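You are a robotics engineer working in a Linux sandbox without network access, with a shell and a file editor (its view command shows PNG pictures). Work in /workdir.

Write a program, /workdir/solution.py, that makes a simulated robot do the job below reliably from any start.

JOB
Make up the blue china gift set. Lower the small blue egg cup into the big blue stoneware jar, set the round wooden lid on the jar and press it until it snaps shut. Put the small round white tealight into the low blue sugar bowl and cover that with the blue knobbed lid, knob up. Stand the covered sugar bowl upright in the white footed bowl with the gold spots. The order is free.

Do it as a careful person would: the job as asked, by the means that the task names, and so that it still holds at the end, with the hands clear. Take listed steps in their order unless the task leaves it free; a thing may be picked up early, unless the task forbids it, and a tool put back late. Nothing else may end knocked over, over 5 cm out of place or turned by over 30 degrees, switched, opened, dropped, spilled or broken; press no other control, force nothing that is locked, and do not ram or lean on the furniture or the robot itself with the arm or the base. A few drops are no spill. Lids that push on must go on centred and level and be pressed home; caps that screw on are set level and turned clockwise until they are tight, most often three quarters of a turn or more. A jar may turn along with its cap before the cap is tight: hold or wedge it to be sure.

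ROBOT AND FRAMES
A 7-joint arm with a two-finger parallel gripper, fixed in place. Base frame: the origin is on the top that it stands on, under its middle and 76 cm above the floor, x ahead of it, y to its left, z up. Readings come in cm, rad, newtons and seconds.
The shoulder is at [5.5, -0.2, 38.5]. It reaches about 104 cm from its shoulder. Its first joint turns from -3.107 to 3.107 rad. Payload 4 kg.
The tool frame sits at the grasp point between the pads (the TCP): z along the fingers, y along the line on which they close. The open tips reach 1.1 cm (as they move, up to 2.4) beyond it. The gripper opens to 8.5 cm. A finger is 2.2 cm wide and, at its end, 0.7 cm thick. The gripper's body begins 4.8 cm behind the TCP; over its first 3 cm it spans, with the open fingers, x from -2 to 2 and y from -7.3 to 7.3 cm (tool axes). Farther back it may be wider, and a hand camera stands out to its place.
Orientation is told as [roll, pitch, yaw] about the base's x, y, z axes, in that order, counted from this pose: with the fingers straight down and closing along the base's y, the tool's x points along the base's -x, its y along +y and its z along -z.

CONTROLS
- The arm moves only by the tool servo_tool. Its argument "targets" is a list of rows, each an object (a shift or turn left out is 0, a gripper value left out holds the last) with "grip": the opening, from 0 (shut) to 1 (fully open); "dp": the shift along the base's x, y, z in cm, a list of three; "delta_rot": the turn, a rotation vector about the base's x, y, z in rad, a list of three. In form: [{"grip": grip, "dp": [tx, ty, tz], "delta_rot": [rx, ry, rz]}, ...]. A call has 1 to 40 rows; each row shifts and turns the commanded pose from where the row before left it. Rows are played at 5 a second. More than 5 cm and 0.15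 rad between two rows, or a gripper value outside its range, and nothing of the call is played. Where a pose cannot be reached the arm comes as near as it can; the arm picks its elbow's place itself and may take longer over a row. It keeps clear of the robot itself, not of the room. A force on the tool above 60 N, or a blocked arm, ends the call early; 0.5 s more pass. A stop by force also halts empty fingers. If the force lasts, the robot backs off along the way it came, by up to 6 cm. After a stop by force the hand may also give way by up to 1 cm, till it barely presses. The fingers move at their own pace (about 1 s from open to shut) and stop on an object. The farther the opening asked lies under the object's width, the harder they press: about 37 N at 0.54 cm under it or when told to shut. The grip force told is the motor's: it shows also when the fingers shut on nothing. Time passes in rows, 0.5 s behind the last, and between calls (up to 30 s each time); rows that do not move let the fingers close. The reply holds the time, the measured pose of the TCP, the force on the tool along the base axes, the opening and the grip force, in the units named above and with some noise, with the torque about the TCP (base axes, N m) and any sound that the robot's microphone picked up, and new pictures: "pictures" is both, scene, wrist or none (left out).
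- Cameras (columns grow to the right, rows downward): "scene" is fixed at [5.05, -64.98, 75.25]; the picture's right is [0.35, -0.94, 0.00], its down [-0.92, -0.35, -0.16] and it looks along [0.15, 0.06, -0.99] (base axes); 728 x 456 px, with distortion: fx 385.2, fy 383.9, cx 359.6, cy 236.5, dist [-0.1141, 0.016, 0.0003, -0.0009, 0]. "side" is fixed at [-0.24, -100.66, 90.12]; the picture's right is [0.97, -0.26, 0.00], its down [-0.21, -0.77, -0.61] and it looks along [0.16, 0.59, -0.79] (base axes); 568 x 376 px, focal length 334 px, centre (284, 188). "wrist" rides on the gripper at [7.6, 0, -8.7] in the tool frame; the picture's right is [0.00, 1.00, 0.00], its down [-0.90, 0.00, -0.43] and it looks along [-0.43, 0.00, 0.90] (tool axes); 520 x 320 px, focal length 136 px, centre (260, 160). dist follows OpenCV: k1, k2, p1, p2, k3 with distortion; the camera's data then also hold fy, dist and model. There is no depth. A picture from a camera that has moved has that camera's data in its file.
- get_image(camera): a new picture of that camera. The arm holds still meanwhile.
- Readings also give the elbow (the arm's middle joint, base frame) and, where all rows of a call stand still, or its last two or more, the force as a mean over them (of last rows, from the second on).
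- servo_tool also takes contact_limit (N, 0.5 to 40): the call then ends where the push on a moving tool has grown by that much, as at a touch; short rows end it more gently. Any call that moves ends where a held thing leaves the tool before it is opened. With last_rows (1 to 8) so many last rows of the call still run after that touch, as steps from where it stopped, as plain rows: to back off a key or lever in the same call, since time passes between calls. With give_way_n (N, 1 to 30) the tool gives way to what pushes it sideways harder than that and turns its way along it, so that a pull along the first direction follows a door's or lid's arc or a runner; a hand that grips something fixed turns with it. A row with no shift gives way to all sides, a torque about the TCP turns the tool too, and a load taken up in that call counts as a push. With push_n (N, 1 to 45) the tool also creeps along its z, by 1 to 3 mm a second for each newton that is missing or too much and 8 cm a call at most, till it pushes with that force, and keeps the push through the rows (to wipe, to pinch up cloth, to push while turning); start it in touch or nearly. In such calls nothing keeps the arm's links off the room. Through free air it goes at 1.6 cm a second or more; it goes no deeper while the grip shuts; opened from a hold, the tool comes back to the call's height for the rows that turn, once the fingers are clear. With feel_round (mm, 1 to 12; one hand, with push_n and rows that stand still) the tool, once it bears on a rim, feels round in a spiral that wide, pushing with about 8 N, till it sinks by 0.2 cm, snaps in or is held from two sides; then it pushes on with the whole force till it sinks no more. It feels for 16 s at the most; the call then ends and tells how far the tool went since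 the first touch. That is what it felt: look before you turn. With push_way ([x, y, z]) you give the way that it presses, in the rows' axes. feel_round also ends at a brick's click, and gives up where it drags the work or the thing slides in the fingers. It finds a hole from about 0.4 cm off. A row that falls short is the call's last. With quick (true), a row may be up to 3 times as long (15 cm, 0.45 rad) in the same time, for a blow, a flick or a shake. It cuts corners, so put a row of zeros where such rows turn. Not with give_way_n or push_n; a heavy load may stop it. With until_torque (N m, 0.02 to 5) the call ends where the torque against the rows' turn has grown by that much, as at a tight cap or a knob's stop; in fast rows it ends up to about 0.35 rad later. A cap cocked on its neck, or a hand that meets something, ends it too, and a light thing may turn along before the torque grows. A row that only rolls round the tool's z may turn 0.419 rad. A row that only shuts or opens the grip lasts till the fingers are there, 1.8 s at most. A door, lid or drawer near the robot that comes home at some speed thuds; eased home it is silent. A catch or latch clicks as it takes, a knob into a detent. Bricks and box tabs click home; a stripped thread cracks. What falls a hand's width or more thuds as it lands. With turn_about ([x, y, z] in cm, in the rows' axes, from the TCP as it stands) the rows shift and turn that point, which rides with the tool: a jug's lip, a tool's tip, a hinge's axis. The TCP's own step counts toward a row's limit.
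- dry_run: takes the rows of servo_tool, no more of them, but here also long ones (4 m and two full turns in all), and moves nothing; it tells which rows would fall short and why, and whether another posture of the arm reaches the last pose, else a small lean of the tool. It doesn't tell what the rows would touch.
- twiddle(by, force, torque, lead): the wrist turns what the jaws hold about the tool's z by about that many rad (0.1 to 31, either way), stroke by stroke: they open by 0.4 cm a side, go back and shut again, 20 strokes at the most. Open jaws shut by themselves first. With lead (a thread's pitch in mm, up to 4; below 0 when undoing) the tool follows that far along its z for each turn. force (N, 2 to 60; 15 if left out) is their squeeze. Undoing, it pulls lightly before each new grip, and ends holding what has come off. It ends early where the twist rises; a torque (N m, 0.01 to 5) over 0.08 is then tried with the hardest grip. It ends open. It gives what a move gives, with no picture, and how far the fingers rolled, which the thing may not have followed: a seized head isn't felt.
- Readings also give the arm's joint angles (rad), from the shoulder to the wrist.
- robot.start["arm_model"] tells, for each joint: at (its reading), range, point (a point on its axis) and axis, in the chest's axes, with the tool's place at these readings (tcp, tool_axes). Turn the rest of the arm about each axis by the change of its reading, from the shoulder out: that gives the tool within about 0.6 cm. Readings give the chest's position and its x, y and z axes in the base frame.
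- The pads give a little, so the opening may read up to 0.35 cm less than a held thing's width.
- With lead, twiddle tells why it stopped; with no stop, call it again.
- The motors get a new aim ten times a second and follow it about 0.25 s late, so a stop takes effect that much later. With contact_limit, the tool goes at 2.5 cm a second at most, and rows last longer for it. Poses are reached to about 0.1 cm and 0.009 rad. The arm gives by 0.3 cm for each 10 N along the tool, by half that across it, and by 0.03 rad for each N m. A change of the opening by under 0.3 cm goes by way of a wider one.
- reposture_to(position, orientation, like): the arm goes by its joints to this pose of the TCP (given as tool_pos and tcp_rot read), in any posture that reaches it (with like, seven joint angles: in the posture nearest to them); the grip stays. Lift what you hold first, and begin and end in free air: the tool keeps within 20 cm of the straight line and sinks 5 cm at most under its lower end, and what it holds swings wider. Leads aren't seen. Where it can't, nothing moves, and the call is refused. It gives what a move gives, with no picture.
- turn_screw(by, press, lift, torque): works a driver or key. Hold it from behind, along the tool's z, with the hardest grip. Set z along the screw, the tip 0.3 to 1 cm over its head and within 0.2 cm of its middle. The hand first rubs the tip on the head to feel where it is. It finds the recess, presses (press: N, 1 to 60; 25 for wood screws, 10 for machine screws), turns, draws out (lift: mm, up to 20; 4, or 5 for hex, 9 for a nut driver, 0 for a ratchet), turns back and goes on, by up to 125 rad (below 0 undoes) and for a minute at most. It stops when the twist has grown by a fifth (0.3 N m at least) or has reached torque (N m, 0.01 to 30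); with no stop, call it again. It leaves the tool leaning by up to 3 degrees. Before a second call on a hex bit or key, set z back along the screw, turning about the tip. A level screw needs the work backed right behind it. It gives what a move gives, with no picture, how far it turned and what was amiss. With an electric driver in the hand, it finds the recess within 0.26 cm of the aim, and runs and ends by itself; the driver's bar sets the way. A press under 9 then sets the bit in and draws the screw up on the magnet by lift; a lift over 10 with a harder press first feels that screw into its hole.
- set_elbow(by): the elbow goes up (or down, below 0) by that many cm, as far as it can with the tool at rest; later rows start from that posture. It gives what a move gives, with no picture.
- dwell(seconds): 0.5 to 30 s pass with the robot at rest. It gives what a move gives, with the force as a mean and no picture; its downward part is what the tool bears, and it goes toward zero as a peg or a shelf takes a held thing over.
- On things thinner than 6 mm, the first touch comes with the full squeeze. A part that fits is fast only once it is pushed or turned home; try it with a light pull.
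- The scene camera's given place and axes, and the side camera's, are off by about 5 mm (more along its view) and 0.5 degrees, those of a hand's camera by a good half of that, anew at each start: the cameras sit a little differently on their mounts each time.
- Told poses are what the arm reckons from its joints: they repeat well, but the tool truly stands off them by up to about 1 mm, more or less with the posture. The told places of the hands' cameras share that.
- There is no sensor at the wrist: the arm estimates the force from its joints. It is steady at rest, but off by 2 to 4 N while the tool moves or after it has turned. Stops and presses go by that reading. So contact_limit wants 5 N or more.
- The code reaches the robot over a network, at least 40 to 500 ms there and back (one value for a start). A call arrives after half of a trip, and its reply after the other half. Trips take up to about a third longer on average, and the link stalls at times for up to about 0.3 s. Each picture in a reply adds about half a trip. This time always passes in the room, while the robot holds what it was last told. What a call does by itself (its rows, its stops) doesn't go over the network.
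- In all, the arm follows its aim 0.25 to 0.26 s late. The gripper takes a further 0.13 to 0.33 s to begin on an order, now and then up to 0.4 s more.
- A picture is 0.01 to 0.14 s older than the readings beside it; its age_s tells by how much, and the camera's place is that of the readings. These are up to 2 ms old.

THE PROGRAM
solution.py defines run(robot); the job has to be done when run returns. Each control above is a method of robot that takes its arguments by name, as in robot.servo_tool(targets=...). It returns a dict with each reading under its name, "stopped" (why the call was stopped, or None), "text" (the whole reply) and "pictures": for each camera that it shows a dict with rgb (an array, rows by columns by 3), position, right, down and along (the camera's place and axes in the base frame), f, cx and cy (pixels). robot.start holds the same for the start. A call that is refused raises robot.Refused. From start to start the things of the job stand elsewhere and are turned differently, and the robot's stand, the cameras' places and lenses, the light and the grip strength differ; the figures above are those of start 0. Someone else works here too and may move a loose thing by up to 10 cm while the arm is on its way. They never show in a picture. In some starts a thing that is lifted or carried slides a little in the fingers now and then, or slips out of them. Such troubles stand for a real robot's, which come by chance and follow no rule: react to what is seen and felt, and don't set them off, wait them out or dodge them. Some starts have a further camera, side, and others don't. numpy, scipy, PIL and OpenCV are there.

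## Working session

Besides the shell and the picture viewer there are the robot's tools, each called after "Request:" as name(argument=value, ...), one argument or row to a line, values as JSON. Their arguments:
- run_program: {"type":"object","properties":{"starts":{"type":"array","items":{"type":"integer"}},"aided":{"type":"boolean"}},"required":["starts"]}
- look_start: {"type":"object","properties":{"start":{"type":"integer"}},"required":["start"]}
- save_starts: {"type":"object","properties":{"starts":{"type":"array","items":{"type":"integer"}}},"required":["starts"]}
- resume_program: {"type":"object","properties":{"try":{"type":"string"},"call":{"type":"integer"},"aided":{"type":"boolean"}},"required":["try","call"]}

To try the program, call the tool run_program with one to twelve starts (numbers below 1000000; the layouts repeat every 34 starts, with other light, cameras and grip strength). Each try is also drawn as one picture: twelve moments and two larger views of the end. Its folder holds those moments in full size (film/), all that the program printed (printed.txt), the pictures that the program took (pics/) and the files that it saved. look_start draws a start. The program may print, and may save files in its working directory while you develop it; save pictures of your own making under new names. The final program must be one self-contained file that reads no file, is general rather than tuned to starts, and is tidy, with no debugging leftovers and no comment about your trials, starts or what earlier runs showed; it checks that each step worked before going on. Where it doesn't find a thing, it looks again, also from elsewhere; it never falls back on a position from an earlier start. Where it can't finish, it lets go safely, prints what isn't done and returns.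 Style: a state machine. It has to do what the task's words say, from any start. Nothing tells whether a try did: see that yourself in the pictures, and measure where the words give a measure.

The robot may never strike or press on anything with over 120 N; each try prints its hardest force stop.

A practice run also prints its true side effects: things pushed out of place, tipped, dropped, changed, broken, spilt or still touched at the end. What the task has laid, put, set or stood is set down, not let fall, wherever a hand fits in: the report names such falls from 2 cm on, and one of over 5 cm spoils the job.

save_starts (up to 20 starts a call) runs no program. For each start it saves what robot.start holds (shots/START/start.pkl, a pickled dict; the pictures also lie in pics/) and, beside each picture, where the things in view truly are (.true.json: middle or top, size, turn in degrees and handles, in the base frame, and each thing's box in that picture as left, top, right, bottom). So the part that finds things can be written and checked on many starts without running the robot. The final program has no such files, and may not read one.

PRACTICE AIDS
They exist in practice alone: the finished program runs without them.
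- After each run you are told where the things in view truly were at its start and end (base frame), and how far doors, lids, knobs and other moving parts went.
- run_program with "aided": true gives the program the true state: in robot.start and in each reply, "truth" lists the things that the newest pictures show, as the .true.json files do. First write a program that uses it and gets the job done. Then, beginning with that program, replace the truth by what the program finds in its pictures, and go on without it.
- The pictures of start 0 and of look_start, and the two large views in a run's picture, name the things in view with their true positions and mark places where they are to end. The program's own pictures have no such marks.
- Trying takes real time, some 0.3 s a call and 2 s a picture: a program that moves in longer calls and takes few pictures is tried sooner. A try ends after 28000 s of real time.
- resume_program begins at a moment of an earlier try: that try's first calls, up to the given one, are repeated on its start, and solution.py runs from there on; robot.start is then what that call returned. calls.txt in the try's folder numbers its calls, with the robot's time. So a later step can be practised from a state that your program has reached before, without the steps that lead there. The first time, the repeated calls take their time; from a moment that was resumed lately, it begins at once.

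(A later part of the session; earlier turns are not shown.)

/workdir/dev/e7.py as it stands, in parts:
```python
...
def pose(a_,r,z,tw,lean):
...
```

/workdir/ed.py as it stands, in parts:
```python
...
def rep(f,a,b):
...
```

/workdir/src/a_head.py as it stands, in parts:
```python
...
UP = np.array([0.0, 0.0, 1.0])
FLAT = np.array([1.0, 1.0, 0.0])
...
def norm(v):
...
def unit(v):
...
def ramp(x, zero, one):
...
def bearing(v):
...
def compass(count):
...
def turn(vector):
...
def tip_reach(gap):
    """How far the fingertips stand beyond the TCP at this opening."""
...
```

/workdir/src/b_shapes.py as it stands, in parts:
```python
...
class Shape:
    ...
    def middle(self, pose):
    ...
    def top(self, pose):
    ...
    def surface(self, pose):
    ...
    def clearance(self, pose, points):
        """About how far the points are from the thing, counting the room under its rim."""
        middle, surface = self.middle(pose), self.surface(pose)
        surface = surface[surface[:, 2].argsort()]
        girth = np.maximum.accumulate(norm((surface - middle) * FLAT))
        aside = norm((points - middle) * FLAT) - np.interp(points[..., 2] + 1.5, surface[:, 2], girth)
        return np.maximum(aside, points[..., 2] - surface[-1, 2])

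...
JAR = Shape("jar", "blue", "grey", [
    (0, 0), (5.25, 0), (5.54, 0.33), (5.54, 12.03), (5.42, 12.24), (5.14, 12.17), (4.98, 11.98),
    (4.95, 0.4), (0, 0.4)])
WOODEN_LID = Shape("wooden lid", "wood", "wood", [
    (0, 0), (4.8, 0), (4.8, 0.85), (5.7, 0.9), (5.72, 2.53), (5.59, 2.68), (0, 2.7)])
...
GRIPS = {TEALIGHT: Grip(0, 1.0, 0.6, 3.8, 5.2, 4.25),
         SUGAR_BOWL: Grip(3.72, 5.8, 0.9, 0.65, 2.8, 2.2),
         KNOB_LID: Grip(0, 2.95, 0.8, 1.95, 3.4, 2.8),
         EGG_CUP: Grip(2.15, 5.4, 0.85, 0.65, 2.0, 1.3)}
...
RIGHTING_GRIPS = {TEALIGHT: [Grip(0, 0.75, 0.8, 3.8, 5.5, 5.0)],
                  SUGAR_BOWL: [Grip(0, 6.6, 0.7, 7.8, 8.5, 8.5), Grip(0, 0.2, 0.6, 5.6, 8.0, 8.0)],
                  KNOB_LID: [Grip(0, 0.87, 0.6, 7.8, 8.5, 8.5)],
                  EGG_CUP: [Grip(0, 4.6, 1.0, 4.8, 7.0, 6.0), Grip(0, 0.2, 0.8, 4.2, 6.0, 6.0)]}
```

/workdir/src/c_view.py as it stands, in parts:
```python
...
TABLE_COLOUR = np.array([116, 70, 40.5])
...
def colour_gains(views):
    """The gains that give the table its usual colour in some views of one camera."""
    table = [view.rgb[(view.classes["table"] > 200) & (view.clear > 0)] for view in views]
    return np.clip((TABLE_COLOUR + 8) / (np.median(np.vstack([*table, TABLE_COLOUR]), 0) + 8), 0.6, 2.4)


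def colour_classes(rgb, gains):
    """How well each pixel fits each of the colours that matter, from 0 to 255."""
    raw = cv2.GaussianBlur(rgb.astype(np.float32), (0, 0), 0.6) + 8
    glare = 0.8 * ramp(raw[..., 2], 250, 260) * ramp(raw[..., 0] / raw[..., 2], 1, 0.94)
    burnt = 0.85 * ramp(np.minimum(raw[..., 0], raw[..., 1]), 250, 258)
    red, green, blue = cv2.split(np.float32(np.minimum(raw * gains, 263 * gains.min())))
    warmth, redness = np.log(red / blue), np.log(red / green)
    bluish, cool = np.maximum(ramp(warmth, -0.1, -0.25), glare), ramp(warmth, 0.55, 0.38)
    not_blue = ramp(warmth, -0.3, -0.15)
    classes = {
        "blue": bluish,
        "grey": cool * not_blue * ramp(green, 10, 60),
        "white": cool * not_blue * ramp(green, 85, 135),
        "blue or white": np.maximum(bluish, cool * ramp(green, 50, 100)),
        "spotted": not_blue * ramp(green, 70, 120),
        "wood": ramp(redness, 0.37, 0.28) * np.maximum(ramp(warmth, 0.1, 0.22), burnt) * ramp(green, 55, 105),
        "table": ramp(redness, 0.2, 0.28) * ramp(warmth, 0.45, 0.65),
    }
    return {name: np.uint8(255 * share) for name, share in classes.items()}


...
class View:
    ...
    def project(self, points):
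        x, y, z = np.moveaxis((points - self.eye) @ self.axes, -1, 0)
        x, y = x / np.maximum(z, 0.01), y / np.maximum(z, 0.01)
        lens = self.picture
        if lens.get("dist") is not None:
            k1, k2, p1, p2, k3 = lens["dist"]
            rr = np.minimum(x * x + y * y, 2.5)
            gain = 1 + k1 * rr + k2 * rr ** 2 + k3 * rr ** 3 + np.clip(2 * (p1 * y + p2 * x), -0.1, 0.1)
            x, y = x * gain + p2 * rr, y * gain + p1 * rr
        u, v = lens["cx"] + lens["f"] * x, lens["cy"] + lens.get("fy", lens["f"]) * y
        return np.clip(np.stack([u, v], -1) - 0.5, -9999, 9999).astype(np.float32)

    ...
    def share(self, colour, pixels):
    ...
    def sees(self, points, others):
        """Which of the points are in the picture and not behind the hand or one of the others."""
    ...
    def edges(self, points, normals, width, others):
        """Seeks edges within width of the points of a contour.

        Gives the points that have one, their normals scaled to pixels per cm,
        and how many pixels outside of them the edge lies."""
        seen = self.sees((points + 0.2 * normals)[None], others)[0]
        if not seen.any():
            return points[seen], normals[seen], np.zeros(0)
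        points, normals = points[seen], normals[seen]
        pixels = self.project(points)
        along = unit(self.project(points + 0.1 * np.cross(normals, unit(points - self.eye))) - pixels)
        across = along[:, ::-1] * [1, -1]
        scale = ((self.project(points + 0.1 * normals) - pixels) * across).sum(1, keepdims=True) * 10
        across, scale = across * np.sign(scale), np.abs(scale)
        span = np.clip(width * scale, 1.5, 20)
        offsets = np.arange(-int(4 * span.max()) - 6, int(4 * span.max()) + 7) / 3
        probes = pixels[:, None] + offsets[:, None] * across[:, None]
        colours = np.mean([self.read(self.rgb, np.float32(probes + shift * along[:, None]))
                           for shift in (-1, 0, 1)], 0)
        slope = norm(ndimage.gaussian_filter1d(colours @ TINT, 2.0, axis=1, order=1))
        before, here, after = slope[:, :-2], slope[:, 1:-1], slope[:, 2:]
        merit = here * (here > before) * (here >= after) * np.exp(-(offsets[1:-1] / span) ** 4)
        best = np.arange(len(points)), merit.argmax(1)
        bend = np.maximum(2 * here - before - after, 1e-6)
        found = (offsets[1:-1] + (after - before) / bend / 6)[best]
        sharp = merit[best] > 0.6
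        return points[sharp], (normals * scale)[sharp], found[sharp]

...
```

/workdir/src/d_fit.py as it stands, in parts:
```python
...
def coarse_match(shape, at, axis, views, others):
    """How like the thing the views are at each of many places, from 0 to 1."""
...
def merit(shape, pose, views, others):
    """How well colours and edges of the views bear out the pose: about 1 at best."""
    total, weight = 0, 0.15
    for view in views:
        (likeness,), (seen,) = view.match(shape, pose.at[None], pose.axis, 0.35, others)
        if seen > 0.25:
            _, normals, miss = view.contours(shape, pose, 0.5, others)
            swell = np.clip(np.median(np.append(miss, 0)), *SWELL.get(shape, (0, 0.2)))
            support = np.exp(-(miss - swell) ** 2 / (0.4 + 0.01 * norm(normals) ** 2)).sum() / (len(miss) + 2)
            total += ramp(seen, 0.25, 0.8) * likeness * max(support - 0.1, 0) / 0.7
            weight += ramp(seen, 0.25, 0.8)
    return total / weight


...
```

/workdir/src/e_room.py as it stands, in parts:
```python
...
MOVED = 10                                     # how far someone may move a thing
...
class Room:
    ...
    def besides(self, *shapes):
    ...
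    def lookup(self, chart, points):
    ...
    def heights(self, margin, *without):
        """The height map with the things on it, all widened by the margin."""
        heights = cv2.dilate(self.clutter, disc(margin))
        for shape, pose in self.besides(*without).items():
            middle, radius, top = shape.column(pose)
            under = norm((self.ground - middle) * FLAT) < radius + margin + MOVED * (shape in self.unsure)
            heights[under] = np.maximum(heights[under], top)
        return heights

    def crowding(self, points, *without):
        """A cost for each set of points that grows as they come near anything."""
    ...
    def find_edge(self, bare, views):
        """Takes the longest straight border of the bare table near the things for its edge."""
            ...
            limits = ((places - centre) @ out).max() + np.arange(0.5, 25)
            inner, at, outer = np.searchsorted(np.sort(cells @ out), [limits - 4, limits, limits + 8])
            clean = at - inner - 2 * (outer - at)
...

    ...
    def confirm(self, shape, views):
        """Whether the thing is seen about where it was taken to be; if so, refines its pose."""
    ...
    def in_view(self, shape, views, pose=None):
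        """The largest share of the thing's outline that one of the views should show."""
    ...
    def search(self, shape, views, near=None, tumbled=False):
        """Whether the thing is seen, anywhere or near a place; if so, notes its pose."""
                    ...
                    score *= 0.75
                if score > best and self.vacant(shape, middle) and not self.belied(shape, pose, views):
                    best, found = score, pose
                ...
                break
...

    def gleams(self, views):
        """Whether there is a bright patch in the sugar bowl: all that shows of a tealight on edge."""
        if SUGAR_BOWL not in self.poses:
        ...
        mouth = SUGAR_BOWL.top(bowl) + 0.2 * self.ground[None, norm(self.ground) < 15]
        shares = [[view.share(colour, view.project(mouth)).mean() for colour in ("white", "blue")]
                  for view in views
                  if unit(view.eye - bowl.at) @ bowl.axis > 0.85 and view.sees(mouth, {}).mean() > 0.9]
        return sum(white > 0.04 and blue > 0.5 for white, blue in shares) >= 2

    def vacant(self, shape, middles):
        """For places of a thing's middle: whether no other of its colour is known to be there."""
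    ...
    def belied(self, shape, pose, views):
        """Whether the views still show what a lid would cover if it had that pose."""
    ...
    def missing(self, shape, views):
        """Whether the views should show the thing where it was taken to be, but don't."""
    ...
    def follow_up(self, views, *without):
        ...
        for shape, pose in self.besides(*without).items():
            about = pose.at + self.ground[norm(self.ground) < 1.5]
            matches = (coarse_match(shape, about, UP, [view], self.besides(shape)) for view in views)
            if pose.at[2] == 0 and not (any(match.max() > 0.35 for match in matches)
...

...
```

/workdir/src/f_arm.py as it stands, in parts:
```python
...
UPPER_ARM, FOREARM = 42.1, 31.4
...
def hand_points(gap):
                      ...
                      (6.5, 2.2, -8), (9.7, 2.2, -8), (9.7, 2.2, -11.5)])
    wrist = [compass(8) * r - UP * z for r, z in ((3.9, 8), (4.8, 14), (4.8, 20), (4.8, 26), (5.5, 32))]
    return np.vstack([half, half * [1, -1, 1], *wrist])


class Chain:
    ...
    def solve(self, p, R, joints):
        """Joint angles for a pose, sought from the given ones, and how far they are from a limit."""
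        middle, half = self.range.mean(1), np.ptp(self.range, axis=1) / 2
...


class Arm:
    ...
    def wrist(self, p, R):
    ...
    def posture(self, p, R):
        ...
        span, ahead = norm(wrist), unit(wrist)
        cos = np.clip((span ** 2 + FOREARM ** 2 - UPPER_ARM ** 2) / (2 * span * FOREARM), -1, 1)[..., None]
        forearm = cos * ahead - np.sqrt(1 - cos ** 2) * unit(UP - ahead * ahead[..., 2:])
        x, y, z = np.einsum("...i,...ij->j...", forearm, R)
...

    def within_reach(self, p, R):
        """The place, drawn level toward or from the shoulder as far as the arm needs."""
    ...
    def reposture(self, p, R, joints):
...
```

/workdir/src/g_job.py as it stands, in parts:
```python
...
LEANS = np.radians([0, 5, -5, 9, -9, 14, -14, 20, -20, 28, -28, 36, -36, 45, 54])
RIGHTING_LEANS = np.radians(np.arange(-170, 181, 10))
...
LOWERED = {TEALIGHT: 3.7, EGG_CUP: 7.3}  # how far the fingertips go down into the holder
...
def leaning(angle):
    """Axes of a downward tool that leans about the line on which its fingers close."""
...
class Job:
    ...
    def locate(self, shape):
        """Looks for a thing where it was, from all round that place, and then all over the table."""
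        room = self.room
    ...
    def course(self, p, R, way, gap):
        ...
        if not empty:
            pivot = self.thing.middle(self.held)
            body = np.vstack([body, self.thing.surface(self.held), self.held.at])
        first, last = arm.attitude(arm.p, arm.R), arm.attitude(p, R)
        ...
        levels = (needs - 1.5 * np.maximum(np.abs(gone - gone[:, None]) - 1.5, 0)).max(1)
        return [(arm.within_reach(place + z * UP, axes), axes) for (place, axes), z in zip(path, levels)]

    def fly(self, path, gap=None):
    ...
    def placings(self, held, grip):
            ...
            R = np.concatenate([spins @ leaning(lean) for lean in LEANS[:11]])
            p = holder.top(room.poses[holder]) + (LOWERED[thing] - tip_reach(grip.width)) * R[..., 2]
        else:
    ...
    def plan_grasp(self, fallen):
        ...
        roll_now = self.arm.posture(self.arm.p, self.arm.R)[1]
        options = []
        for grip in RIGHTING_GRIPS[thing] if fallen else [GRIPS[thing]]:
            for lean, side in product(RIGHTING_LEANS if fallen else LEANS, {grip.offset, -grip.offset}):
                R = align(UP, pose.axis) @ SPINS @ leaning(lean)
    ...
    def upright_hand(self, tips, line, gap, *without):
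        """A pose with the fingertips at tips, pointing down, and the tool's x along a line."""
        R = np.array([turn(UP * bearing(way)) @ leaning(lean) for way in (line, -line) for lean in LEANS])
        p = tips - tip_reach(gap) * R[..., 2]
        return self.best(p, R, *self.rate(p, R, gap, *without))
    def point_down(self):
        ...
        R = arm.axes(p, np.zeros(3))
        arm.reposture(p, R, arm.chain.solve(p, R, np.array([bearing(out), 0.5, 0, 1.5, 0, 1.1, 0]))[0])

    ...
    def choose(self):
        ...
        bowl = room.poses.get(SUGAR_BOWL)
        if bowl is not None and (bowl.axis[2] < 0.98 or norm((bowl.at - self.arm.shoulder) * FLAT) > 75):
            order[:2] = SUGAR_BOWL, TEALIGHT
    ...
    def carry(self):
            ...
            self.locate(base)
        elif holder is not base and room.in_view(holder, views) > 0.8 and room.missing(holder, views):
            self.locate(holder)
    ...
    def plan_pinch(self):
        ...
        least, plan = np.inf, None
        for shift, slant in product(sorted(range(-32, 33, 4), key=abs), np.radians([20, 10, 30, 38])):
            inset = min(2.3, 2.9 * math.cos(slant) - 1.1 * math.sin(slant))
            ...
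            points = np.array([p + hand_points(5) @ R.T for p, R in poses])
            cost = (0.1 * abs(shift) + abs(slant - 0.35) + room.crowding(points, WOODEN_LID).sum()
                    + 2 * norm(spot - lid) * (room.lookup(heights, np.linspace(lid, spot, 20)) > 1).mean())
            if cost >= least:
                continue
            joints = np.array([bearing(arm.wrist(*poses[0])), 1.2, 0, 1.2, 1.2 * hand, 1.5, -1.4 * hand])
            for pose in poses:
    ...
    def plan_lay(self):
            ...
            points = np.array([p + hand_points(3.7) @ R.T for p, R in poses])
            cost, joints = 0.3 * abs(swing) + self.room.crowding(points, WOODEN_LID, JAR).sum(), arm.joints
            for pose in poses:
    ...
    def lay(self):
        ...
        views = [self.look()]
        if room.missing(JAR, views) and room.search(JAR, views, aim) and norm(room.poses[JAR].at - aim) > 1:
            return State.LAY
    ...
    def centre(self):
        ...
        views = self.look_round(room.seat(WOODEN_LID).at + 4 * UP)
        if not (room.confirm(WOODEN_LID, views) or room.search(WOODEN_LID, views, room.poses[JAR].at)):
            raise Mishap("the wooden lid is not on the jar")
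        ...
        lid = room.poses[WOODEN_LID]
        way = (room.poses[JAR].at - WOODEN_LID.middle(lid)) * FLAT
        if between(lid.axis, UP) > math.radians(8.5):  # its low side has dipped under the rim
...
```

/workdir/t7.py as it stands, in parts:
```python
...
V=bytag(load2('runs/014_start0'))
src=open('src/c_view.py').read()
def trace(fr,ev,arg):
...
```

```bash
cd /workdir && cat > e_tmp.py <<'EOF'
from ed import rep
rep('b_shapes.py','''        aside = norm((points - middle) * FLAT) - np.interp(points[..., 2] + 1.5, surface[:, 2], girth)
        return np.maximum(aside, points[..., 2] - surface[-1, 2])''','''        girth = np.interp(points[..., 2] + 1.5, surface[:, 2], girth)
        return np.maximum(norm((points - middle) * FLAT) - girth, points[..., 2] - surface[-1, 2])''')
rep('c_view.py','''    return np.clip((TABLE_COLOUR + 8) / (np.median(np.vstack([*table, TABLE_COLOUR]), 0) + 8), 0.6, 2.4)''',
'''    seen = np.median(np.vstack([*table, TABLE_COLOUR]), 0)
    return np.clip((TABLE_COLOUR + 8) / (seen + 8), 0.6, 2.4)''')
rep('c_view.py','''        "wood": ramp(redness, 0.37, 0.28) * np.maximum(ramp(warmth, 0.1, 0.22), burnt) * ramp(green, 55, 105),''',
'''        "wood": ramp(redness, 0.37, 0.28) * warm * ramp(green, 55, 105),''')
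rep('c_view.py','''    not_blue = ramp(warmth, -0.3, -0.15)''','''    not_blue, warm = ramp(warmth, -0.3, -0.15), np.maximum(ramp(warmth, 0.1, 0.22), burnt)''')
rep('c_view.py','''            gain = 1 + k1 * rr + k2 * rr ** 2 + k3 * rr ** 3 + np.clip(''','''            gain = np.polyval([k3, k2, k1, 1], rr) + np.clip(''')
rep('c_view.py','''        along = unit(self.project(points + 0.1 * np.cross(normals, unit(points - self.eye))) - pixels)
''','''        tangents = np.cross(normals, unit(points - self.eye))
        along = unit(self.project(points + 0.1 * tangents) - pixels)
''')
rep('c_view.py','''((self.project(points + 0.1 * normals) - pixels) * across).sum(1, keepdims=True) * 10''','''10 * ((self.project(points + 0.1 * normals) - pixels) * across).sum(1)[:, None]''')
rep('d_fit.py','''            support = np.exp(-(miss - swell) ** 2 / (0.4 + 0.01 * norm(normals) ** 2)).sum() / (len(miss) + 2)
''','''            hits = np.exp(-(miss - swell) ** 2 / (0.4 + 0.01 * norm(normals) ** 2))
            support = hits.sum() / (len(hits) + 2)
''')
rep('e_room.py','''            under = norm((self.ground - middle) * FLAT) < radius + margin + MOVED * (shape in self.unsure)
''','''            radius += margin + MOVED * (shape in self.unsure)
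            under = norm((self.ground - middle) * FLAT) < radius
''')
rep('e_room.py','''            inner, at, outer = np.searchsorted(np.sort(cells @ out), [limits - 4, limits, limits + 8])''',
'''            inner, at, outer = np.sort(cells @ out).searchsorted([limits - 4, limits, limits + 8])''')
rep('e_room.py','''                if score > best and self.vacant(shape, middle) and not self.belied(shape, pose, views):''',
'''                if (score > best and self.vacant(shape, middle)
                        and not self.belied(shape, pose, views)):''')
rep('e_room.py','''"""Whether there is a bright patch in the sugar bowl: all that shows of a tealight on edge."""''','''"""Whether the sugar bowl has a bright patch in it, as from a tealight on its edge."""''')
rep('e_room.py','''        shares = [[view.share(colour, view.project(mouth)).mean() for colour in ("white", "blue")]
                  for view in views
                  if unit(view.eye - bowl.at) @ bowl.axis > 0.85 and view.sees(mouth, {}).mean() > 0.9]''',
'''        steep = [view for view in views if unit(view.eye - bowl.at) @ bowl.axis > 0.85]
        shares = [[view.share(colour, view.project(mouth)).mean() for colour in ("white", "blue")]
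                  for view in steep if view.sees(mouth, {}).mean() > 0.9]''')
rep('e_room.py','''            about = pose.at + self.ground[norm(self.ground) < 1.5]
            matches = (coarse_match(shape, about, UP, [view], self.besides(shape)) for view in views)''',
'''            about, others = pose.at + self.ground[norm(self.ground) < 1.5], self.besides(shape)
            matches = (coarse_match(shape, about, UP, [view], others) for view in views)''')
rep('f_arm.py','''    wrist = [compass(8) * r - UP * z for r, z in ((3.9, 8), (4.8, 14), (4.8, 20), (4.8, 26), (5.5, 32))]''',
'''    wrist = [compass(8) * r - UP * z
             for r, z in ((3.9, 8), (4.8, 14), (4.8, 20), (4.8, 26), (5.5, 32))]''')
rep('f_arm.py','''"""Joint angles for a pose, sought from the given ones, and how far they are from a limit."""''','''"""Joint angles for a pose, sought from the given ones, and their margin to the limits."""''')
rep('f_arm.py','''        cos = np.clip((span ** 2 + FOREARM ** 2 - UPPER_ARM ** 2) / (2 * span * FOREARM), -1, 1)[..., None]
''','''        cos = (span ** 2 + FOREARM ** 2 - UPPER_ARM ** 2) / (2 * span * FOREARM)
        cos = np.clip(cos, -1, 1)[..., None]
''')
G='g_job.py'
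rep(G,'from all round that place, and then all over the table.','from all round that place, and then all over.')
rep(G,'''        return [(arm.within_reach(place + z * UP, axes), axes) for (place, axes), z in zip(path, levels)]''',
'''        return [(arm.within_reach(place + z * UP, axes), axes)
                for (place, axes), z in zip(path, levels)]''')
rep(G,'''            pivot = self.thing.middle(self.held)
            way = np.linspace(arm.p + arm.R @ pivot, p + R @ pivot, int(norm(p - arm.p)) + 10) * FLAT''',
'''            pivot, count = self.thing.middle(self.held), int(norm(p - arm.p)) + 10
            way = np.linspace(arm.p + arm.R @ pivot, p + R @ pivot, count) * FLAT''')
rep(G,'''            p = holder.top(room.poses[holder]) + (LOWERED[thing] - tip_reach(grip.width)) * R[..., 2]''',
'''            depth = LOWERED[thing] - tip_reach(grip.width)
            p = holder.top(room.poses[holder]) + depth * R[..., 2]''')
rep(G,'''        options = []
        for grip in RIGHTING_GRIPS[thing] if fallen else [GRIPS[thing]]:
            for lean, side in product(RIGHTING_LEANS if fallen else LEANS, {grip.offset, -grip.offset}):''',
'''        grips = RIGHTING_GRIPS[thing] if fallen else [GRIPS[thing]]
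        leans = RIGHTING_LEANS if fallen else LEANS
        options = []
        for grip in grips:
            for lean, side in product(leans, {grip.offset, -grip.offset}):''')
rep(G,'''        R = np.array([turn(UP * bearing(way)) @ leaning(lean) for way in (line, -line) for lean in LEANS])''',
'''        R = np.array([turn(UP * bearing(way)) @ leaning(lean)
                      for way in (line, -line) for lean in LEANS])''')
rep(G,'''        arm.reposture(p, R, arm.chain.solve(p, R, np.array([bearing(out), 0.5, 0, 1.5, 0, 1.1, 0]))[0])''',
'''        elbow_up = np.array([bearing(out), 0.5, 0, 1.5, 0, 1.1, 0])
        arm.reposture(p, R, arm.chain.solve(p, R, elbow_up)[0])''')
rep(G,'''        if bowl is not None and (bowl.axis[2] < 0.98 or''','''        if bowl and (bowl.axis[2] < 0.98 or''')
rep(G,'''        elif holder is not base and room.in_view(holder, views) > 0.8 and room.missing(holder, views):''',
'''        elif (holder is not base and room.in_view(holder, views) > 0.8
              and room.missing(holder, views)):''')
rep(G,'''        for shift, slant in product(sorted(range(-32, 33, 4), key=abs), np.radians([20, 10, 30, 38])):''',
'''        shifts, slants = sorted(range(-32, 33, 4), key=abs), np.radians([20, 10, 30, 38])
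        for shift, slant in product(shifts, slants):''')
rep(G,'''            cost = (0.1 * abs(shift) + abs(slant - 0.35) + room.crowding(points, WOODEN_LID).sum()
                    + 2 * norm(spot - lid) * (room.lookup(heights, np.linspace(lid, spot, 20)) > 1).mean())''',
'''            blocked = (room.lookup(heights, np.linspace(lid, spot, 20)) > 1).mean()
            cost = (0.1 * abs(shift) + abs(slant - 0.35) + room.crowding(points, WOODEN_LID).sum()
                    + 2 * norm(spot - lid) * blocked)''')
rep(G,'''            joints = np.array([bearing(arm.wrist(*poses[0])), 1.2, 0, 1.2, 1.2 * hand, 1.5, -1.4 * hand])''',
'''            heading = bearing(arm.wrist(*poses[0]))
            joints = np.array([heading, 1.2, 0, 1.2, 1.2 * hand, 1.5, -1.4 * hand])''')
rep(G,'''            cost, joints = 0.3 * abs(swing) + self.room.crowding(points, WOODEN_LID, JAR).sum(), arm.joints''',
'''            cost = 0.3 * abs(swing) + self.room.crowding(points, WOODEN_LID, JAR).sum()
            joints = arm.joints''')
rep(G,'''        if room.missing(JAR, views) and room.search(JAR, views, aim) and norm(room.poses[JAR].at - aim) > 1:''',
'''        if (room.missing(JAR, views) and room.search(JAR, views, aim)
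                and norm(room.poses[JAR].at - aim) > 1):''')
rep(G,'''        if not (room.confirm(WOODEN_LID, views) or room.search(WOODEN_LID, views, room.poses[JAR].at)):''',
'''        jar = room.poses[JAR].at
        if not (room.confirm(WOODEN_LID, views) or room.search(WOODEN_LID, views, jar)):''')
rep(G,'''        way = (room.poses[JAR].at - WOODEN_LID.middle(lid)) * FLAT''','''        way = (jar - WOODEN_LID.middle(lid)) * FLAT''')
EOF
python e_tmp.py; awk 'length>100{print FILENAME":"FNR":"$0}' src/*.py; cp -r src bak/src_024; ./mk.sh debug
```

```text
(no output)
```

Request:
run_program(
  starts=[40,41,42,43,44,45,46,47,48,49],
  aided=true,
)

```text
start 40: the program ran to its end; ended at 296 s after 160 calls; force stops 0; side effects: none; picture: runs/024_start40/film.png
truly, at the start (base frame, cm): blue egg cup middle [14.3, 24.2, 3.1], turned -5.0 degrees; stoneware jar middle [47.0, 0.2, 6.1], turned -178.0 degrees; tealight middle [61.7, 0.2, 0.9], turned 172.0 degrees; sugar bowl middle [70.6, 24.4, 3.3], turned 87.0 degrees; sugar bowl lid middle [54.5, 14.2, 1.8], turned 31.0 degrees; footed bowl middle [76.3, 2.2, 3.4], turned 180.0 degrees; woven basket middle [42.8, -16.9, 8.7], turned -180.0 degrees; plastic wrap middle [57.9, -16.3, 3.8]; espresso cup middle [57.9, -15.2, 3.7], turned 180.0 degrees; fringed towel middle [42.5, -16.2, 2.0], its own corners [[48.6, -22.1, 2.3], [36.3, -22.2, 1.6], [36.4, -22.9, 3.7], [48.6, -22.5, 3.3]], 26% lying open; round wooden tray middle [42.0, -16.7, 1.1], turned 180.0 degrees; square saucer middle [57.8, -16.3, 0.7], turned -178.0 degrees; towel tassel middle [33.6, -16.5, 2.2]; towel tassel middle [34.7, -10.2, 2.2]; towel tassel middle [33.6, -14.6, 2.2]; towel tassel middle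 [33.6, -18.2, 2.2]
truly, at the end (base frame, cm): blue egg cup middle [46.3, 2.0, 3.5], turned -15.0 degrees; stoneware jar middle [47.0, 0.3, 6.1], turned -178.0 degrees; sugar bowl middle [76.3, 2.2, 6.3], turned 71.0 degrees; sugar bowl lid middle [76.1, 2.3, 10.7], turned 18.0 degrees; footed bowl middle [76.3, 2.2, 3.4], turned -180.0 degrees; lid middle [47.0, 0.3, 12.7], turned 180.0 degrees; driftwood lamp middle [30.7, 1.1, 4.3], turned 88.0 degrees; woven basket middle [42.8, -16.9, 8.7], turned -180.0 degrees; towel tassel middle [34.7, -10.2, 2.2]; towel tassel middle [34.2, -11.4, 1.8]; towel tassel middle [33.7, -13.1, 2.0]; fringed towel middle [42.5, -16.2, 2.0], its own corners [[48.6, -22.1, 2.3], [36.3, -22.2, 1.6], [36.4, -22.9, 3.7], [48.6, -22.5, 3.3]], 26% lying open; towel tassel middle [33.6, -14.6, 2.2]; plastic wrap middle [57.9, -16.3, 3.8]; towel tassel middle [33.6, -16.5, 2.2]; round wooden tray middle [42.0, -16.7, 1.1], turned 180.0 degrees
truly, parts that move: lamp switch slides from 0 (shut) to 7 (open) mm: 0 at the start, 0 to 0 on the way, 0 at the end; purse flap turns from 0 (shut) to 165 (open) degrees: 165 at the start, 165 to 165 on the way, 165 at the end; right long flap turns from 0 (shut) to 150 (open) degrees: 104 at the start, 104 to 104 on the way, 104 at the end; far short flap turns from 0 (shut) to 150 (open) degrees: 104 at the start, 104 to 104 on the way, 104 at the end; near short flap turns from 0 (shut) to 150 (open) degrees: 104 at the start, 104 to 104 on the way, 104 at the end; parcel scale tare button slides from 0 (shut) to 2 (open) mm: -0 at the start, -0 to -0 on the way, -0 at the end
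The gift set is made up.

start 41: the program ran to its end; ended at 340 s after 182 calls; force stops 0; side effects: none; picture: runs/024_start41/film.png
truly, at the start (base frame, cm): blue egg cup middle [16.4, 20.5, 3.1], turned -14.0 degrees; stoneware jar middle [49.8, 1.8, 6.1], turned 83.0 degrees; tealight middle [65.7, 1.7, 0.9], turned -73.0 degrees; sugar bowl middle [80.9, 26.4, 3.3], turned -174.0 degrees; sugar bowl lid middle [47.6, 24.1, 1.8], turned 52.0 degrees; footed bowl middle [76.3, 2.2, 3.4], turned 180.0 degrees; lid middle [35.0, 20.0, 1.4], turned 180.0 degrees
truly, at the end (base frame, cm): blue egg cup middle [49.9, 0.0, 3.5], turned -41.0 degrees; stoneware jar middle [49.8, 1.8, 6.1], turned 83.0 degrees; sugar bowl middle [76.3, 2.2, 6.3], turned 165.0 degrees; sugar bowl lid middle [76.2, 2.4, 10.7], turned 18.0 degrees; footed bowl middle [76.3, 2.2, 3.4], turned -180.0 degrees; lid middle [49.8, 1.8, 12.6], turned 179.0 degrees; driftwood lamp middle [30.7, 1.1, 4.3], turned 88.0 degrees; woven basket middle [42.8, -16.9, 8.7], turned -180.0 degrees; towel tassel middle [34.7, -10.2, 2.2]; towel tassel middle [34.2, -11.4, 1.8]; towel tassel middle [33.7, -13.1, 2.0]; fringed towel middle [42.5, -16.2, 2.0], its own corners [[48.6, -22.1, 2.3], [36.3, -22.2, 1.6], [36.4, -22.9, 3.7], [48.6, -22.5, 3.3]], 26% lying open; towel tassel middle [33.6, -14.6, 2.2]; plastic wrap middle [57.9, -16.3, 3.8]; round wooden tray middle [42.0, -16.7, 1.1], turned 180.0 degrees; towel tassel middle [33.6, -16.5, 2.2]
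truly, parts that move: right long flap turns from 0 (shut) to 150 (open) degrees: 104 at the start, 104 to 104 on the way, 104 at the end; near short flap turns from 0 (shut) to 150 (open) degrees: 104 at the start, 104 to 104 on the way, 104 at the end; far short flap turns from 0 (shut) to 150 (open) degrees: 104 at the start, 104 to 104 on the way, 104 at the end; purse flap turns from 0 (shut) to 165 (open) degrees: 165 at the start, 165 to 165 on the way, 165 at the end; lamp switch slides from 0 (shut) to 7 (open) mm: 0 at the start, 0 to 0 on the way, 0 at the end
grasp: the sugar bowl is not in the fingers
The gift set is made up.

start 42: the program ran to its end; ended at 294 s after 161 calls; force stops 0; side effects: none; picture: runs/024_start42/film.png
truly, at the start (base frame, cm): blue egg cup middle [18.6, 27.3, 3.1], turned -16.0 degrees; stoneware jar middle [49.0, 2.3, 6.1], turned 59.0 degrees; tealight middle [65.6, -1.8, 0.9], turned 1.0 degrees; sugar bowl middle [71.0, 20.7, 3.3], turned 43.0 degrees; sugar bowl lid middle [57.9, 19.5, 1.8], turned 134.0 degrees; footed bowl middle [76.3, 2.2, 3.4], turned 180.0 degrees; woven basket middle [42.8, -16.9, 8.7], turned -180.0 degrees; plastic wrap middle [57.9, -16.3, 3.8]; fringed towel middle [42.5, -16.2, 2.0], its own corners [[48.6, -22.1, 2.3], [36.3, -22.2, 1.6], [36.4, -22.9, 3.7], [48.6, -22.5, 3.3]], 26% lying open; espresso cup middle [57.9, -15.2, 3.7], turned 180.0 degrees; round wooden tray middle [42.0, -16.7, 1.1], turned 180.0 degrees; towel tassel middle [33.6, -16.5, 2.2]; towel tassel middle [33.6, -18.2, 2.2]; towel tassel middle [33.7, -19.7, 2.1]; towel tassel middle [33.6, -14.6, 2.2]; towel tassel middle [34.7, -10.2, 2.2]
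truly, at the end (base frame, cm): blue egg cup middle [49.7, 0.5, 3.5], turned -175.0 degrees; stoneware jar middle [49.0, 2.3, 6.1], turned 59.0 degrees; sugar bowl middle [76.3, 2.2, 6.3], turned 28.0 degrees; sugar bowl lid middle [76.2, 2.3, 10.7], turned 114.0 degrees; footed bowl middle [76.3, 2.2, 3.4], turned -180.0 degrees; lid middle [49.1, 2.3, 12.7], turned -175.0 degrees; driftwood lamp middle [30.7, 1.1, 4.3], turned 88.0 degrees; woven basket middle [42.8, -16.9, 8.7], turned -180.0 degrees; towel tassel middle [34.7, -10.2, 2.2]; towel tassel middle [34.2, -11.4, 1.8]; towel tassel middle [33.7, -13.1, 2.0]; fringed towel middle [42.5, -16.2, 2.0], its own corners [[48.6, -22.1, 2.3], [36.3, -22.2, 1.6], [36.4, -22.9, 3.7], [48.6, -22.5, 3.3]], 26% lying open; towel tassel middle [33.6, -14.6, 2.2]; plastic wrap middle [57.9, -16.3, 3.8]; round wooden tray middle [42.0, -16.7, 1.1], turned 180.0 degrees; towel tassel middle [33.6, -16.5, 2.2]
truly, parts that move: lamp switch slides from 0 (shut) to 7 (open) mm: 0 at the start, 0 to 0 on the way, 0 at the end; purse flap turns from 0 (shut) to 165 (open) degrees: 165 at the start, 165 to 165 on the way, 165 at the end; right long flap turns from 0 (shut) to 150 (open) degrees: 104 at the start, 104 to 104 on the way, 104 at the end; parcel scale tare button slides from 0 (shut) to 2 (open) mm: -0 at the start, -0 to -0 on the way, -0 at the end
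The gift set is made up.

start 43: the program ran to its end; ended at 324 s after 166 calls; force stops 0; side effects: none; picture: runs/024_start43/film.png
truly, at the start (base frame, cm): blue egg cup middle [8.1, 25.9, 3.1], turned 11.0 degrees; stoneware jar middle [48.5, 10.4, 6.1], turned 81.0 degrees; tealight middle [72.4, 15.8, 0.9], turned 170.0 degrees; sugar bowl middle [63.3, 11.2, 3.3], turned 174.0 degrees; sugar bowl lid middle [48.1, 24.2, 1.8], turned -80.0 degrees; footed bowl middle [76.3, 2.2, 3.4], turned 180.0 degrees; driftwood lamp middle [30.7, 1.1, 4.3], turned 88.0 degrees; lid middle [35.0, 20.0, 1.4], turned 180.0 degrees; woven basket middle [42.8, -16.9, 8.7], turned -180.0 degrees; towel tassel middle [34.7, -10.2, 2.2]; towel tassel middle [34.2, -11.4, 1.8]; towel tassel middle [33.7, -13.1, 2.0]; plastic wrap middle [57.9, -16.3, 3.8]; fringed towel middle [42.5, -16.2, 2.0], its own corners [[48.6, -22.1, 2.3], [36.3, -22.2, 1.6], [36.4, -22.9, 3.7], [48.6, -22.5, 3.3]], 26% lying open; towel tassel middle [33.6, -14.6, 2.2]; espresso cup middle [57.9, -15.2, 3.7], turned 180.0 degrees
truly, at the end (base frame, cm): blue egg cup middle [47.1, 7.3, 3.5], turned 95.0 degrees; stoneware jar middle [46.0, 6.0, 6.1], turned 83.0 degrees; sugar bowl middle [76.3, 2.2, 6.3], turned 163.0 degrees; sugar bowl lid middle [76.3, 2.3, 10.7], turned -111.0 degrees; footed bowl middle [76.3, 2.2, 3.4], turned -180.0 degrees; lid middle [46.0, 6.0, 12.6], turned 179.0 degrees; driftwood lamp middle [30.7, 1.1, 4.3], turned 88.0 degrees; woven basket middle [42.8, -16.9, 8.7], turned -180.0 degrees; towel tassel middle [34.7, -10.2, 2.2]; towel tassel middle [34.2, -11.4, 1.8]; towel tassel middle [33.7, -13.1, 2.0]; fringed towel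 middle [42.5, -16.2, 2.0], its own corners [[48.6, -22.1, 2.3], [36.3, -22.2, 1.6], [36.4, -22.9, 3.7], [48.6, -22.5, 3.3]], 26% lying open; towel tassel middle [33.6, -14.6, 2.2]; plastic wrap middle [57.9, -16.3, 3.8]; towel tassel middle [33.6, -16.5, 2.2]; round wooden tray middle [42.0, -16.7, 1.1], turned 180.0 degrees
truly, parts that move: parcel scale tare button slides from 0 (shut) to 2 (open) mm: -0 at the start, -0 to -0 on the way, -0 at the end; purse flap turns from 0 (shut) to 165 (open) degrees: 165 at the start, 165 to 165 on the way, 165 at the end; lamp switch slides from 0 (shut) to 7 (open) mm: 0 at the start, 0 to 0 on the way, 0 at the end; right long flap turns from 0 (shut) to 150 (open) degrees: 104 at the start, 104 to 104 on the way, 104 at the end
The gift set is made up.

start 44: the program ran to its end; ended at 312 s after 161 calls; force stops 0; side effects: none; picture: runs/024_start44/film.png
truly, at the start (base frame, cm): blue egg cup middle [23.5, 21.0, 3.1], turned 84.0 degrees; stoneware jar middle [51.4, 8.2, 6.1], turned 6.0 degrees; tealight middle [63.2, 5.2, 0.9], turned 83.0 degrees; sugar bowl middle [72.4, 25.5, 3.3], turned -66.0 degrees; sugar bowl lid middle [56.9, 26.3, 1.8], turned 74.0 degrees; footed bowl middle [76.3, 2.3, 3.4], turned -180.0 degrees; lid middle [35.0, 20.0, 1.4], turned 180.0 degrees; driftwood lamp middle [30.6, 1.1, 4.3], turned 88.0 degrees
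truly, at the end (base frame, cm): blue egg cup middle [50.8, 6.5, 3.5], turned 55.0 degrees; stoneware jar middle [51.4, 8.2, 6.1], turned 6.0 degrees; sugar bowl middle [76.3, 2.2, 6.3], turned -89.0 degrees; sugar bowl lid middle [76.2, 2.3, 10.7], turned 41.0 degrees; footed bowl middle [76.2, 2.3, 3.4], turned -180.0 degrees; lid middle [51.4, 8.2, 12.7], turned -179.0 degrees; driftwood lamp middle [30.6, 1.1, 4.3], turned 88.0 degrees; towel tassel middle [34.7, -10.1, 2.2]; woven basket middle [42.8, -16.9, 8.7], turned -180.0 degrees; towel tassel middle [34.2, -11.3, 1.8]; towel tassel middle [33.7, -13.1, 2.0]; fringed towel middle [42.5, -16.1, 2.0], its own corners [[48.6, -22.0, 2.3], [36.3, -22.2, 1.6], [36.4, -22.9, 3.7], [48.6, -22.5, 3.3]], 26% lying open; towel tassel middle [33.6, -14.6, 2.2]; plastic wrap middle [57.9, -16.3, 3.8]; round wooden tray middle [42.0, -16.6, 1.1], turned 180.0 degrees; towel tassel middle [33.6, -16.5, 2.2]
truly, parts that move: lamp switch slides from 0 (shut) to 7 (open) mm: 0 at the start, 0 to 0 on the way, 0 at the end; purse flap turns from 0 (shut) to 165 (open) degrees: 165 at the start, 165 to 165 on the way, 165 at the end; right long flap turns from 0 (shut) to 150 (open) degrees: 104 at the start, 104 to 104 on the way, 104 at the end; far short flap turns from 0 (shut) to 150 (open) degrees: 104 at the start, 104 to 104 on the way, 104 at the end; near short flap turns from 0 (shut) to 150 (open) degrees: 104 at the start, 104 to 104 on the way, 104 at the end
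The gift set is made up.

start 45: the program ran to its end; ended at 359 s after 209 calls; force stops 0; side effects: none; picture: runs/024_start45/film.png
truly, at the start (base frame, cm): blue egg cup middle [25.2, -18.1, 3.1], turned 41.0 degrees; stoneware jar middle [7.9, -49.8, 6.1], turned -156.0 degrees; tealight middle [6.6, -61.8, 0.9], turned -51.0 degrees; sugar bowl middle [21.5, -70.9, 3.3], turned -55.0 degrees; sugar bowl lid middle [26.5, -49.5, 1.8], turned 15.0 degrees; footed bowl middle [2.3, -76.2, 3.4], turned 90.0 degrees; lid middle [20.0, -35.0, 1.4], turned 90.0 degrees
truly, at the end (base frame, cm): blue egg cup middle [6.0, -49.5, 3.5], turned -145.0 degrees; stoneware jar middle [7.9, -49.8, 6.1], turned -156.0 degrees; sugar bowl middle [2.3, -76.3, 6.3], turned -68.0 degrees; sugar bowl lid middle [2.2, -76.1, 10.7], turned 47.0 degrees; footed bowl middle [2.3, -76.3, 3.4], turned 90.0 degrees; lid middle [7.9, -49.8, 12.6], turned 91.0 degrees; driftwood lamp middle [1.1, -30.6, 4.3], turned -2.0 degrees; towel tassel middle [-10.1, -34.7, 2.2]; woven basket middle [-16.9, -42.8, 8.7], turned 90.0 degrees; fringed towel middle [-16.1, -42.5, 2.0], its own corners [[-22.0, -48.6, 2.3], [-22.2, -36.4, 1.6], [-22.9, -36.4, 3.7], [-22.5, -48.6, 3.3]], 26% lying open; plastic wrap middle [-16.2, -57.9, 3.8]; round wooden tray middle [-16.6, -42.1, 1.1], turned 90.0 degrees; espresso cup middle [-15.1, -58.0, 3.7], turned 90.0 degrees; square saucer middle [-16.3, -57.9, 0.7], turned 92.0 degrees; towel tassel middle [-21.5, -34.1, 1.8]
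truly, parts that move: lamp switch slides from 0 (shut) to 7 (open) mm: 0 at the start, 0 to 0 on the way, 0 at the end; purse flap turns from 0 (shut) to 165 (open) degrees: 165 at the start, 165 to 165 on the way, 165 at the end; right long flap turns from 0 (shut) to 150 (open) degrees: 104 at the start, 104 to 104 on the way, 104 at the end; near short flap turns from 0 (shut) to 150 (open) degrees: 104 at the start, 104 to 104 on the way, 104 at the end
carry: the knobbed lid is not in the fingers
grasp: the egg cup is not in the fingers
The gift set is made up.

start 46: the program ran to its end; ended at 344 s after 161 calls; force stops 0; side effects: none; picture: runs/024_start46/film.png
truly, at the start (base frame, cm): blue egg cup middle [1.7, 26.1, 3.1], turned 159.0 degrees; stoneware jar middle [45.5, 6.5, 6.1], turned -175.0 degrees; tealight middle [65.7, 1.3, 0.9], turned -9.0 degrees; sugar bowl middle [68.4, 23.2, 3.3], turned 55.0 degrees; sugar bowl lid middle [49.5, 24.1, 1.8], turned -61.0 degrees; footed bowl middle [76.3, 2.2, 3.4], turned 180.0 degrees; lid middle [35.0, 20.0, 1.4], turned 180.0 degrees
truly, at the end (base frame, cm): blue egg cup middle [45.6, 4.7, 3.5], turned 101.0 degrees; stoneware jar middle [45.5, 6.5, 6.1], turned -175.0 degrees; sugar bowl middle [76.2, 2.2, 6.3], turned 39.0 degrees; sugar bowl lid middle [76.1, 2.4, 10.7], turned -97.0 degrees; footed bowl middle [76.2, 2.2, 3.4], turned 180.0 degrees; lid middle [45.5, 6.5, 12.7], turned -179.0 degrees; driftwood lamp middle [30.7, 1.1, 4.3], turned 88.0 degrees; towel tassel middle [34.7, -10.2, 2.2]; woven basket middle [42.8, -16.9, 8.7], turned -180.0 degrees; towel tassel middle [34.2, -11.4, 1.8]; towel tassel middle [33.7, -13.1, 2.0]; towel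 tassel middle [33.6, -14.6, 2.2]; fringed towel middle [42.5, -16.2, 2.0], its own corners [[48.6, -22.1, 2.3], [36.3, -22.2, 1.6], [36.4, -22.9, 3.7], [48.6, -22.5, 3.3]], 26% lying open; towel tassel middle [33.6, -16.5, 2.2]; round wooden tray middle [42.0, -16.7, 1.1], turned 180.0 degrees; plastic wrap middle [57.9, -16.3, 3.8]
truly, parts that move: parcel scale tare button slides from 0 (shut) to 2 (open) mm: -0 at the start, -0 to -0 on the way, -0 at the end; purse flap turns from 0 (shut) to 165 (open) degrees: 165 at the start, 165 to 165 on the way, 165 at the end; lamp switch slides from 0 (shut) to 7 (open) mm: 0 at the start, 0 to 0 on the way, 0 at the end; right long flap turns from 0 (shut) to 150 (open) degrees: 104 at the start, 104 to 104 on the way, 104 at the end
The gift set is made up.

start 47: the program ran to its end; ended at 348 s after 183 calls; force stops 0; side effects: none; picture: runs/024_start47/film.png
truly, at the start (base frame, cm): blue egg cup middle [23.9, 27.1, 3.1], turned 59.0 degrees; stoneware jar middle [51.4, 9.8, 6.1], turned 87.0 degrees; tealight middle [65.4, 11.4, 0.9], turned -52.0 degrees; sugar bowl middle [78.8, 25.6, 3.3], turned 89.0 degrees; sugar bowl lid middle [62.6, 25.3, 1.8], turned -136.0 degrees; footed bowl middle [76.3, 2.2, 3.4], turned 180.0 degrees; lid middle [35.0, 20.0, 1.4], turned 180.0 degrees
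truly, at the end (base frame, cm): blue egg cup middle [52.3, 11.3, 3.5], turned 15.0 degrees; stoneware jar middle [51.4, 9.8, 6.1], turned 87.0 degrees; sugar bowl middle [76.3, 2.2, 6.3], turned 69.0 degrees; sugar bowl lid middle [76.2, 2.4, 10.7], turned -157.0 degrees; footed bowl middle [76.3, 2.2, 3.4], turned -180.0 degrees; lid middle [51.4, 9.8, 12.7], turned -180.0 degrees; driftwood lamp middle [30.7, 1.1, 4.3], turned 88.0 degrees; towel tassel middle [34.7, -10.2, 2.2]; woven basket middle [42.8, -16.9, 8.7], turned -180.0 degrees; towel tassel middle [34.2, -11.4, 1.8]; towel tassel middle [33.7, -13.1, 2.0]; fringed towel middle [42.5, -16.2, 2.0], its own corners [[48.6, -22.1, 2.3], [36.3, -22.2, 1.6], [36.4, -22.9, 3.7], [48.6, -22.5, 3.3]], 26% lying open; plastic wrap middle [57.9, -16.3, 3.8]; towel tassel middle [33.6, -14.6, 2.2]; espresso cup middle [57.9, -15.2, 3.7], turned 180.0 degrees; round wooden tray middle [42.0, -16.7, 1.1], turned 180.0 degrees
truly, parts that move: lamp switch slides from 0 (shut) to 7 (open) mm: 0 at the start, 0 to 0 on the way, 0 at the end; purse flap turns from 0 (shut) to 165 (open) degrees: 165 at the start, 165 to 165 on the way, 165 at the end; right long flap turns from 0 (shut) to 150 (open) degrees: 104 at the start, 104 to 104 on the way, 104 at the end; near short flap turns from 0 (shut) to 150 (open) degrees: 104 at the start, 104 to 104 on the way, 104 at the end; far short flap turns from 0 (shut) to 150 (open) degrees: 104 at the start, 104 to 104 on the way, 104 at the end
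grasp: the sugar bowl is not in the fingers
The gift set is made up.

start 48: the program ran to its end; ended at 345 s after 173 calls; force stops 0; side effects: none; picture: runs/024_start48/film.png
truly, at the start (base frame, cm): blue egg cup middle [28.6, 7.1, 3.1], turned 78.0 degrees; stoneware jar middle [35.1, -30.5, 6.1], turned 131.0 degrees; tealight middle [50.6, -36.2, 0.9], turned -29.0 degrees; sugar bowl middle [56.9, -28.9, 3.3], turned -151.0 degrees; sugar bowl lid middle [49.4, -19.1, 1.8], turned -71.0 degrees; footed bowl middle [55.5, -52.3, 3.4], turned 135.0 degrees; lid middle [38.9, -10.6, 1.4], turned 135.0 degrees; lamp switch middle [25.1, -22.4, 4.7], slid to 0.0 (shut 0.0, open 0.7); driftwood lamp middle [22.4, -20.9, 4.3], turned 43.0 degrees
truly, at the end (base frame, cm): blue egg cup middle [36.8, -30.0, 3.5], turned -15.0 degrees; stoneware jar middle [35.2, -30.5, 6.1], turned 131.0 degrees; sugar bowl middle [55.5, -52.4, 6.4], turned -169.0 degrees; sugar bowl lid middle [55.6, -52.3, 10.7], turned -96.0 degrees; footed bowl middle [55.5, -52.4, 3.4], turned 135.0 degrees; lid middle [35.2, -30.5, 12.6], turned 134.0 degrees; lamp switch middle [25.1, -22.4, 4.7], slid to 0.0 (shut 0.0, open 0.7); driftwood lamp middle [22.4, -20.9, 4.3], turned 43.0 degrees; towel tassel middle [17.4, -31.7, 2.2]; woven basket middle [18.3, -42.2, 8.7], turned 135.0 degrees; fringed towel middle [18.6, -41.5, 2.0], its own corners [[18.8, -50.0, 2.3], [10.0, -41.4, 1.6], [9.5, -42.0, 3.7], [18.4, -50.3, 3.3]], 26% lying open; towel tassel middle [12.1, -35.4, 2.2]; round wooden tray middle [18.0, -41.5, 1.1], turned 135.0 degrees; plastic wrap middle [29.4, -52.4, 3.8]; towel tassel middle [10.9, -36.6, 2.2]; espresso cup middle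 [30.3, -51.7, 3.7], turned 135.0 degrees
truly, parts that move: lamp switch slides from 0 (shut) to 7 (open) mm: 0 at the start, 0 to 0 on the way, 0 at the end; purse flap turns from 0 (shut) to 165 (open) degrees: 165 at the start, 165 to 165 on the way, 165 at the end; right long flap turns from 0 (shut) to 150 (open) degrees: 104 at the start, 104 to 104 on the way, 104 at the end; near short flap turns from 0 (shut) to 150 (open) degrees: 104 at the start, 104 to 104 on the way, 104 at the end; far short flap turns from 0 (shut) to 150 (open) degrees: 104 at the start, 104 to 104 on the way, 104 at the end; parcel scale tare button slides from 0 (shut) to 2 (open) mm: -0 at the start, -0 to -0 on the way, -0 at the end
The gift set is made up.

start 49: the program ran to its end; ended at 325 s after 161 calls; force stops 0; side effects: none; picture: runs/024_start49/film.png
truly, at the start (base frame, cm): blue egg cup middle [24.0, 25.7, 3.1], turned -151.0 degrees; stoneware jar middle [50.5, 10.0, 6.1], turned 106.0 degrees; tealight middle [70.1, 12.5, 0.9], turned -165.0 degrees; sugar bowl middle [76.4, 25.1, 3.3], turned 2.0 degrees; sugar bowl lid middle [54.9, 25.2, 1.8], turned 151.0 degrees; footed bowl middle [76.3, 2.2, 3.4], turned 180.0 degrees; lid middle [35.0, 20.0, 1.4], turned 180.0 degrees
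truly, at the end (base frame, cm): blue egg cup middle [51.5, 11.8, 3.5], turned 165.0 degrees; stoneware jar middle [50.5, 10.0, 6.1], turned 106.0 degrees; sugar bowl middle [76.3, 2.2, 6.3], turned -17.0 degrees; sugar bowl lid middle [76.2, 2.3, 10.7], turned 111.0 degrees; footed bowl middle [76.3, 2.2, 3.4], turned 180.0 degrees; lid middle [50.5, 9.9, 12.7], turned 179.0 degrees; driftwood lamp middle [30.7, 1.1, 4.3], turned 88.0 degrees; towel tassel middle [34.7, -10.2, 2.2]; woven basket middle [42.8, -16.9, 8.7], turned -180.0 degrees; towel tassel middle [34.2, -11.4, 1.8]; towel tassel middle [33.7, -13.1, 2.0]; towel tassel middle [33.6, -14.6, 2.2]; fringed towel middle [42.5, -16.2, 2.0], its own corners [[48.6, -22.1, 2.3], [36.3, -22.2, 1.6], [36.4, -22.9, 3.7], [48.6, -22.5, 3.3]], 26% lying open; plastic wrap middle [57.9, -16.3, 3.8]; towel tassel middle [33.6, -16.5, 2.2]; round wooden tray middle [42.0, -16.7, 1.1], turned 180.0 degrees
truly, parts that move: lamp switch slides from 0 (shut) to 7 (open) mm: 0 at the start, 0 to 0 on the way, 0 at the end; purse flap turns from 0 (shut) to 165 (open) degrees: 165 at the start, 165 to 165 on the way, 165 at the end; right long flap turns from 0 (shut) to 150 (open) degrees: 104 at the start, 104 to 104 on the way, 104 at the end; near short flap turns from 0 (shut) to 150 (open) degrees: 104 at the start, 104 to 104 on the way, 104 at the end; far short flap turns from 0 (shut) to 150 (open) degrees: 104 at the start, 104 to 104 on the way, 104 at the end
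The gift set is made up.
```

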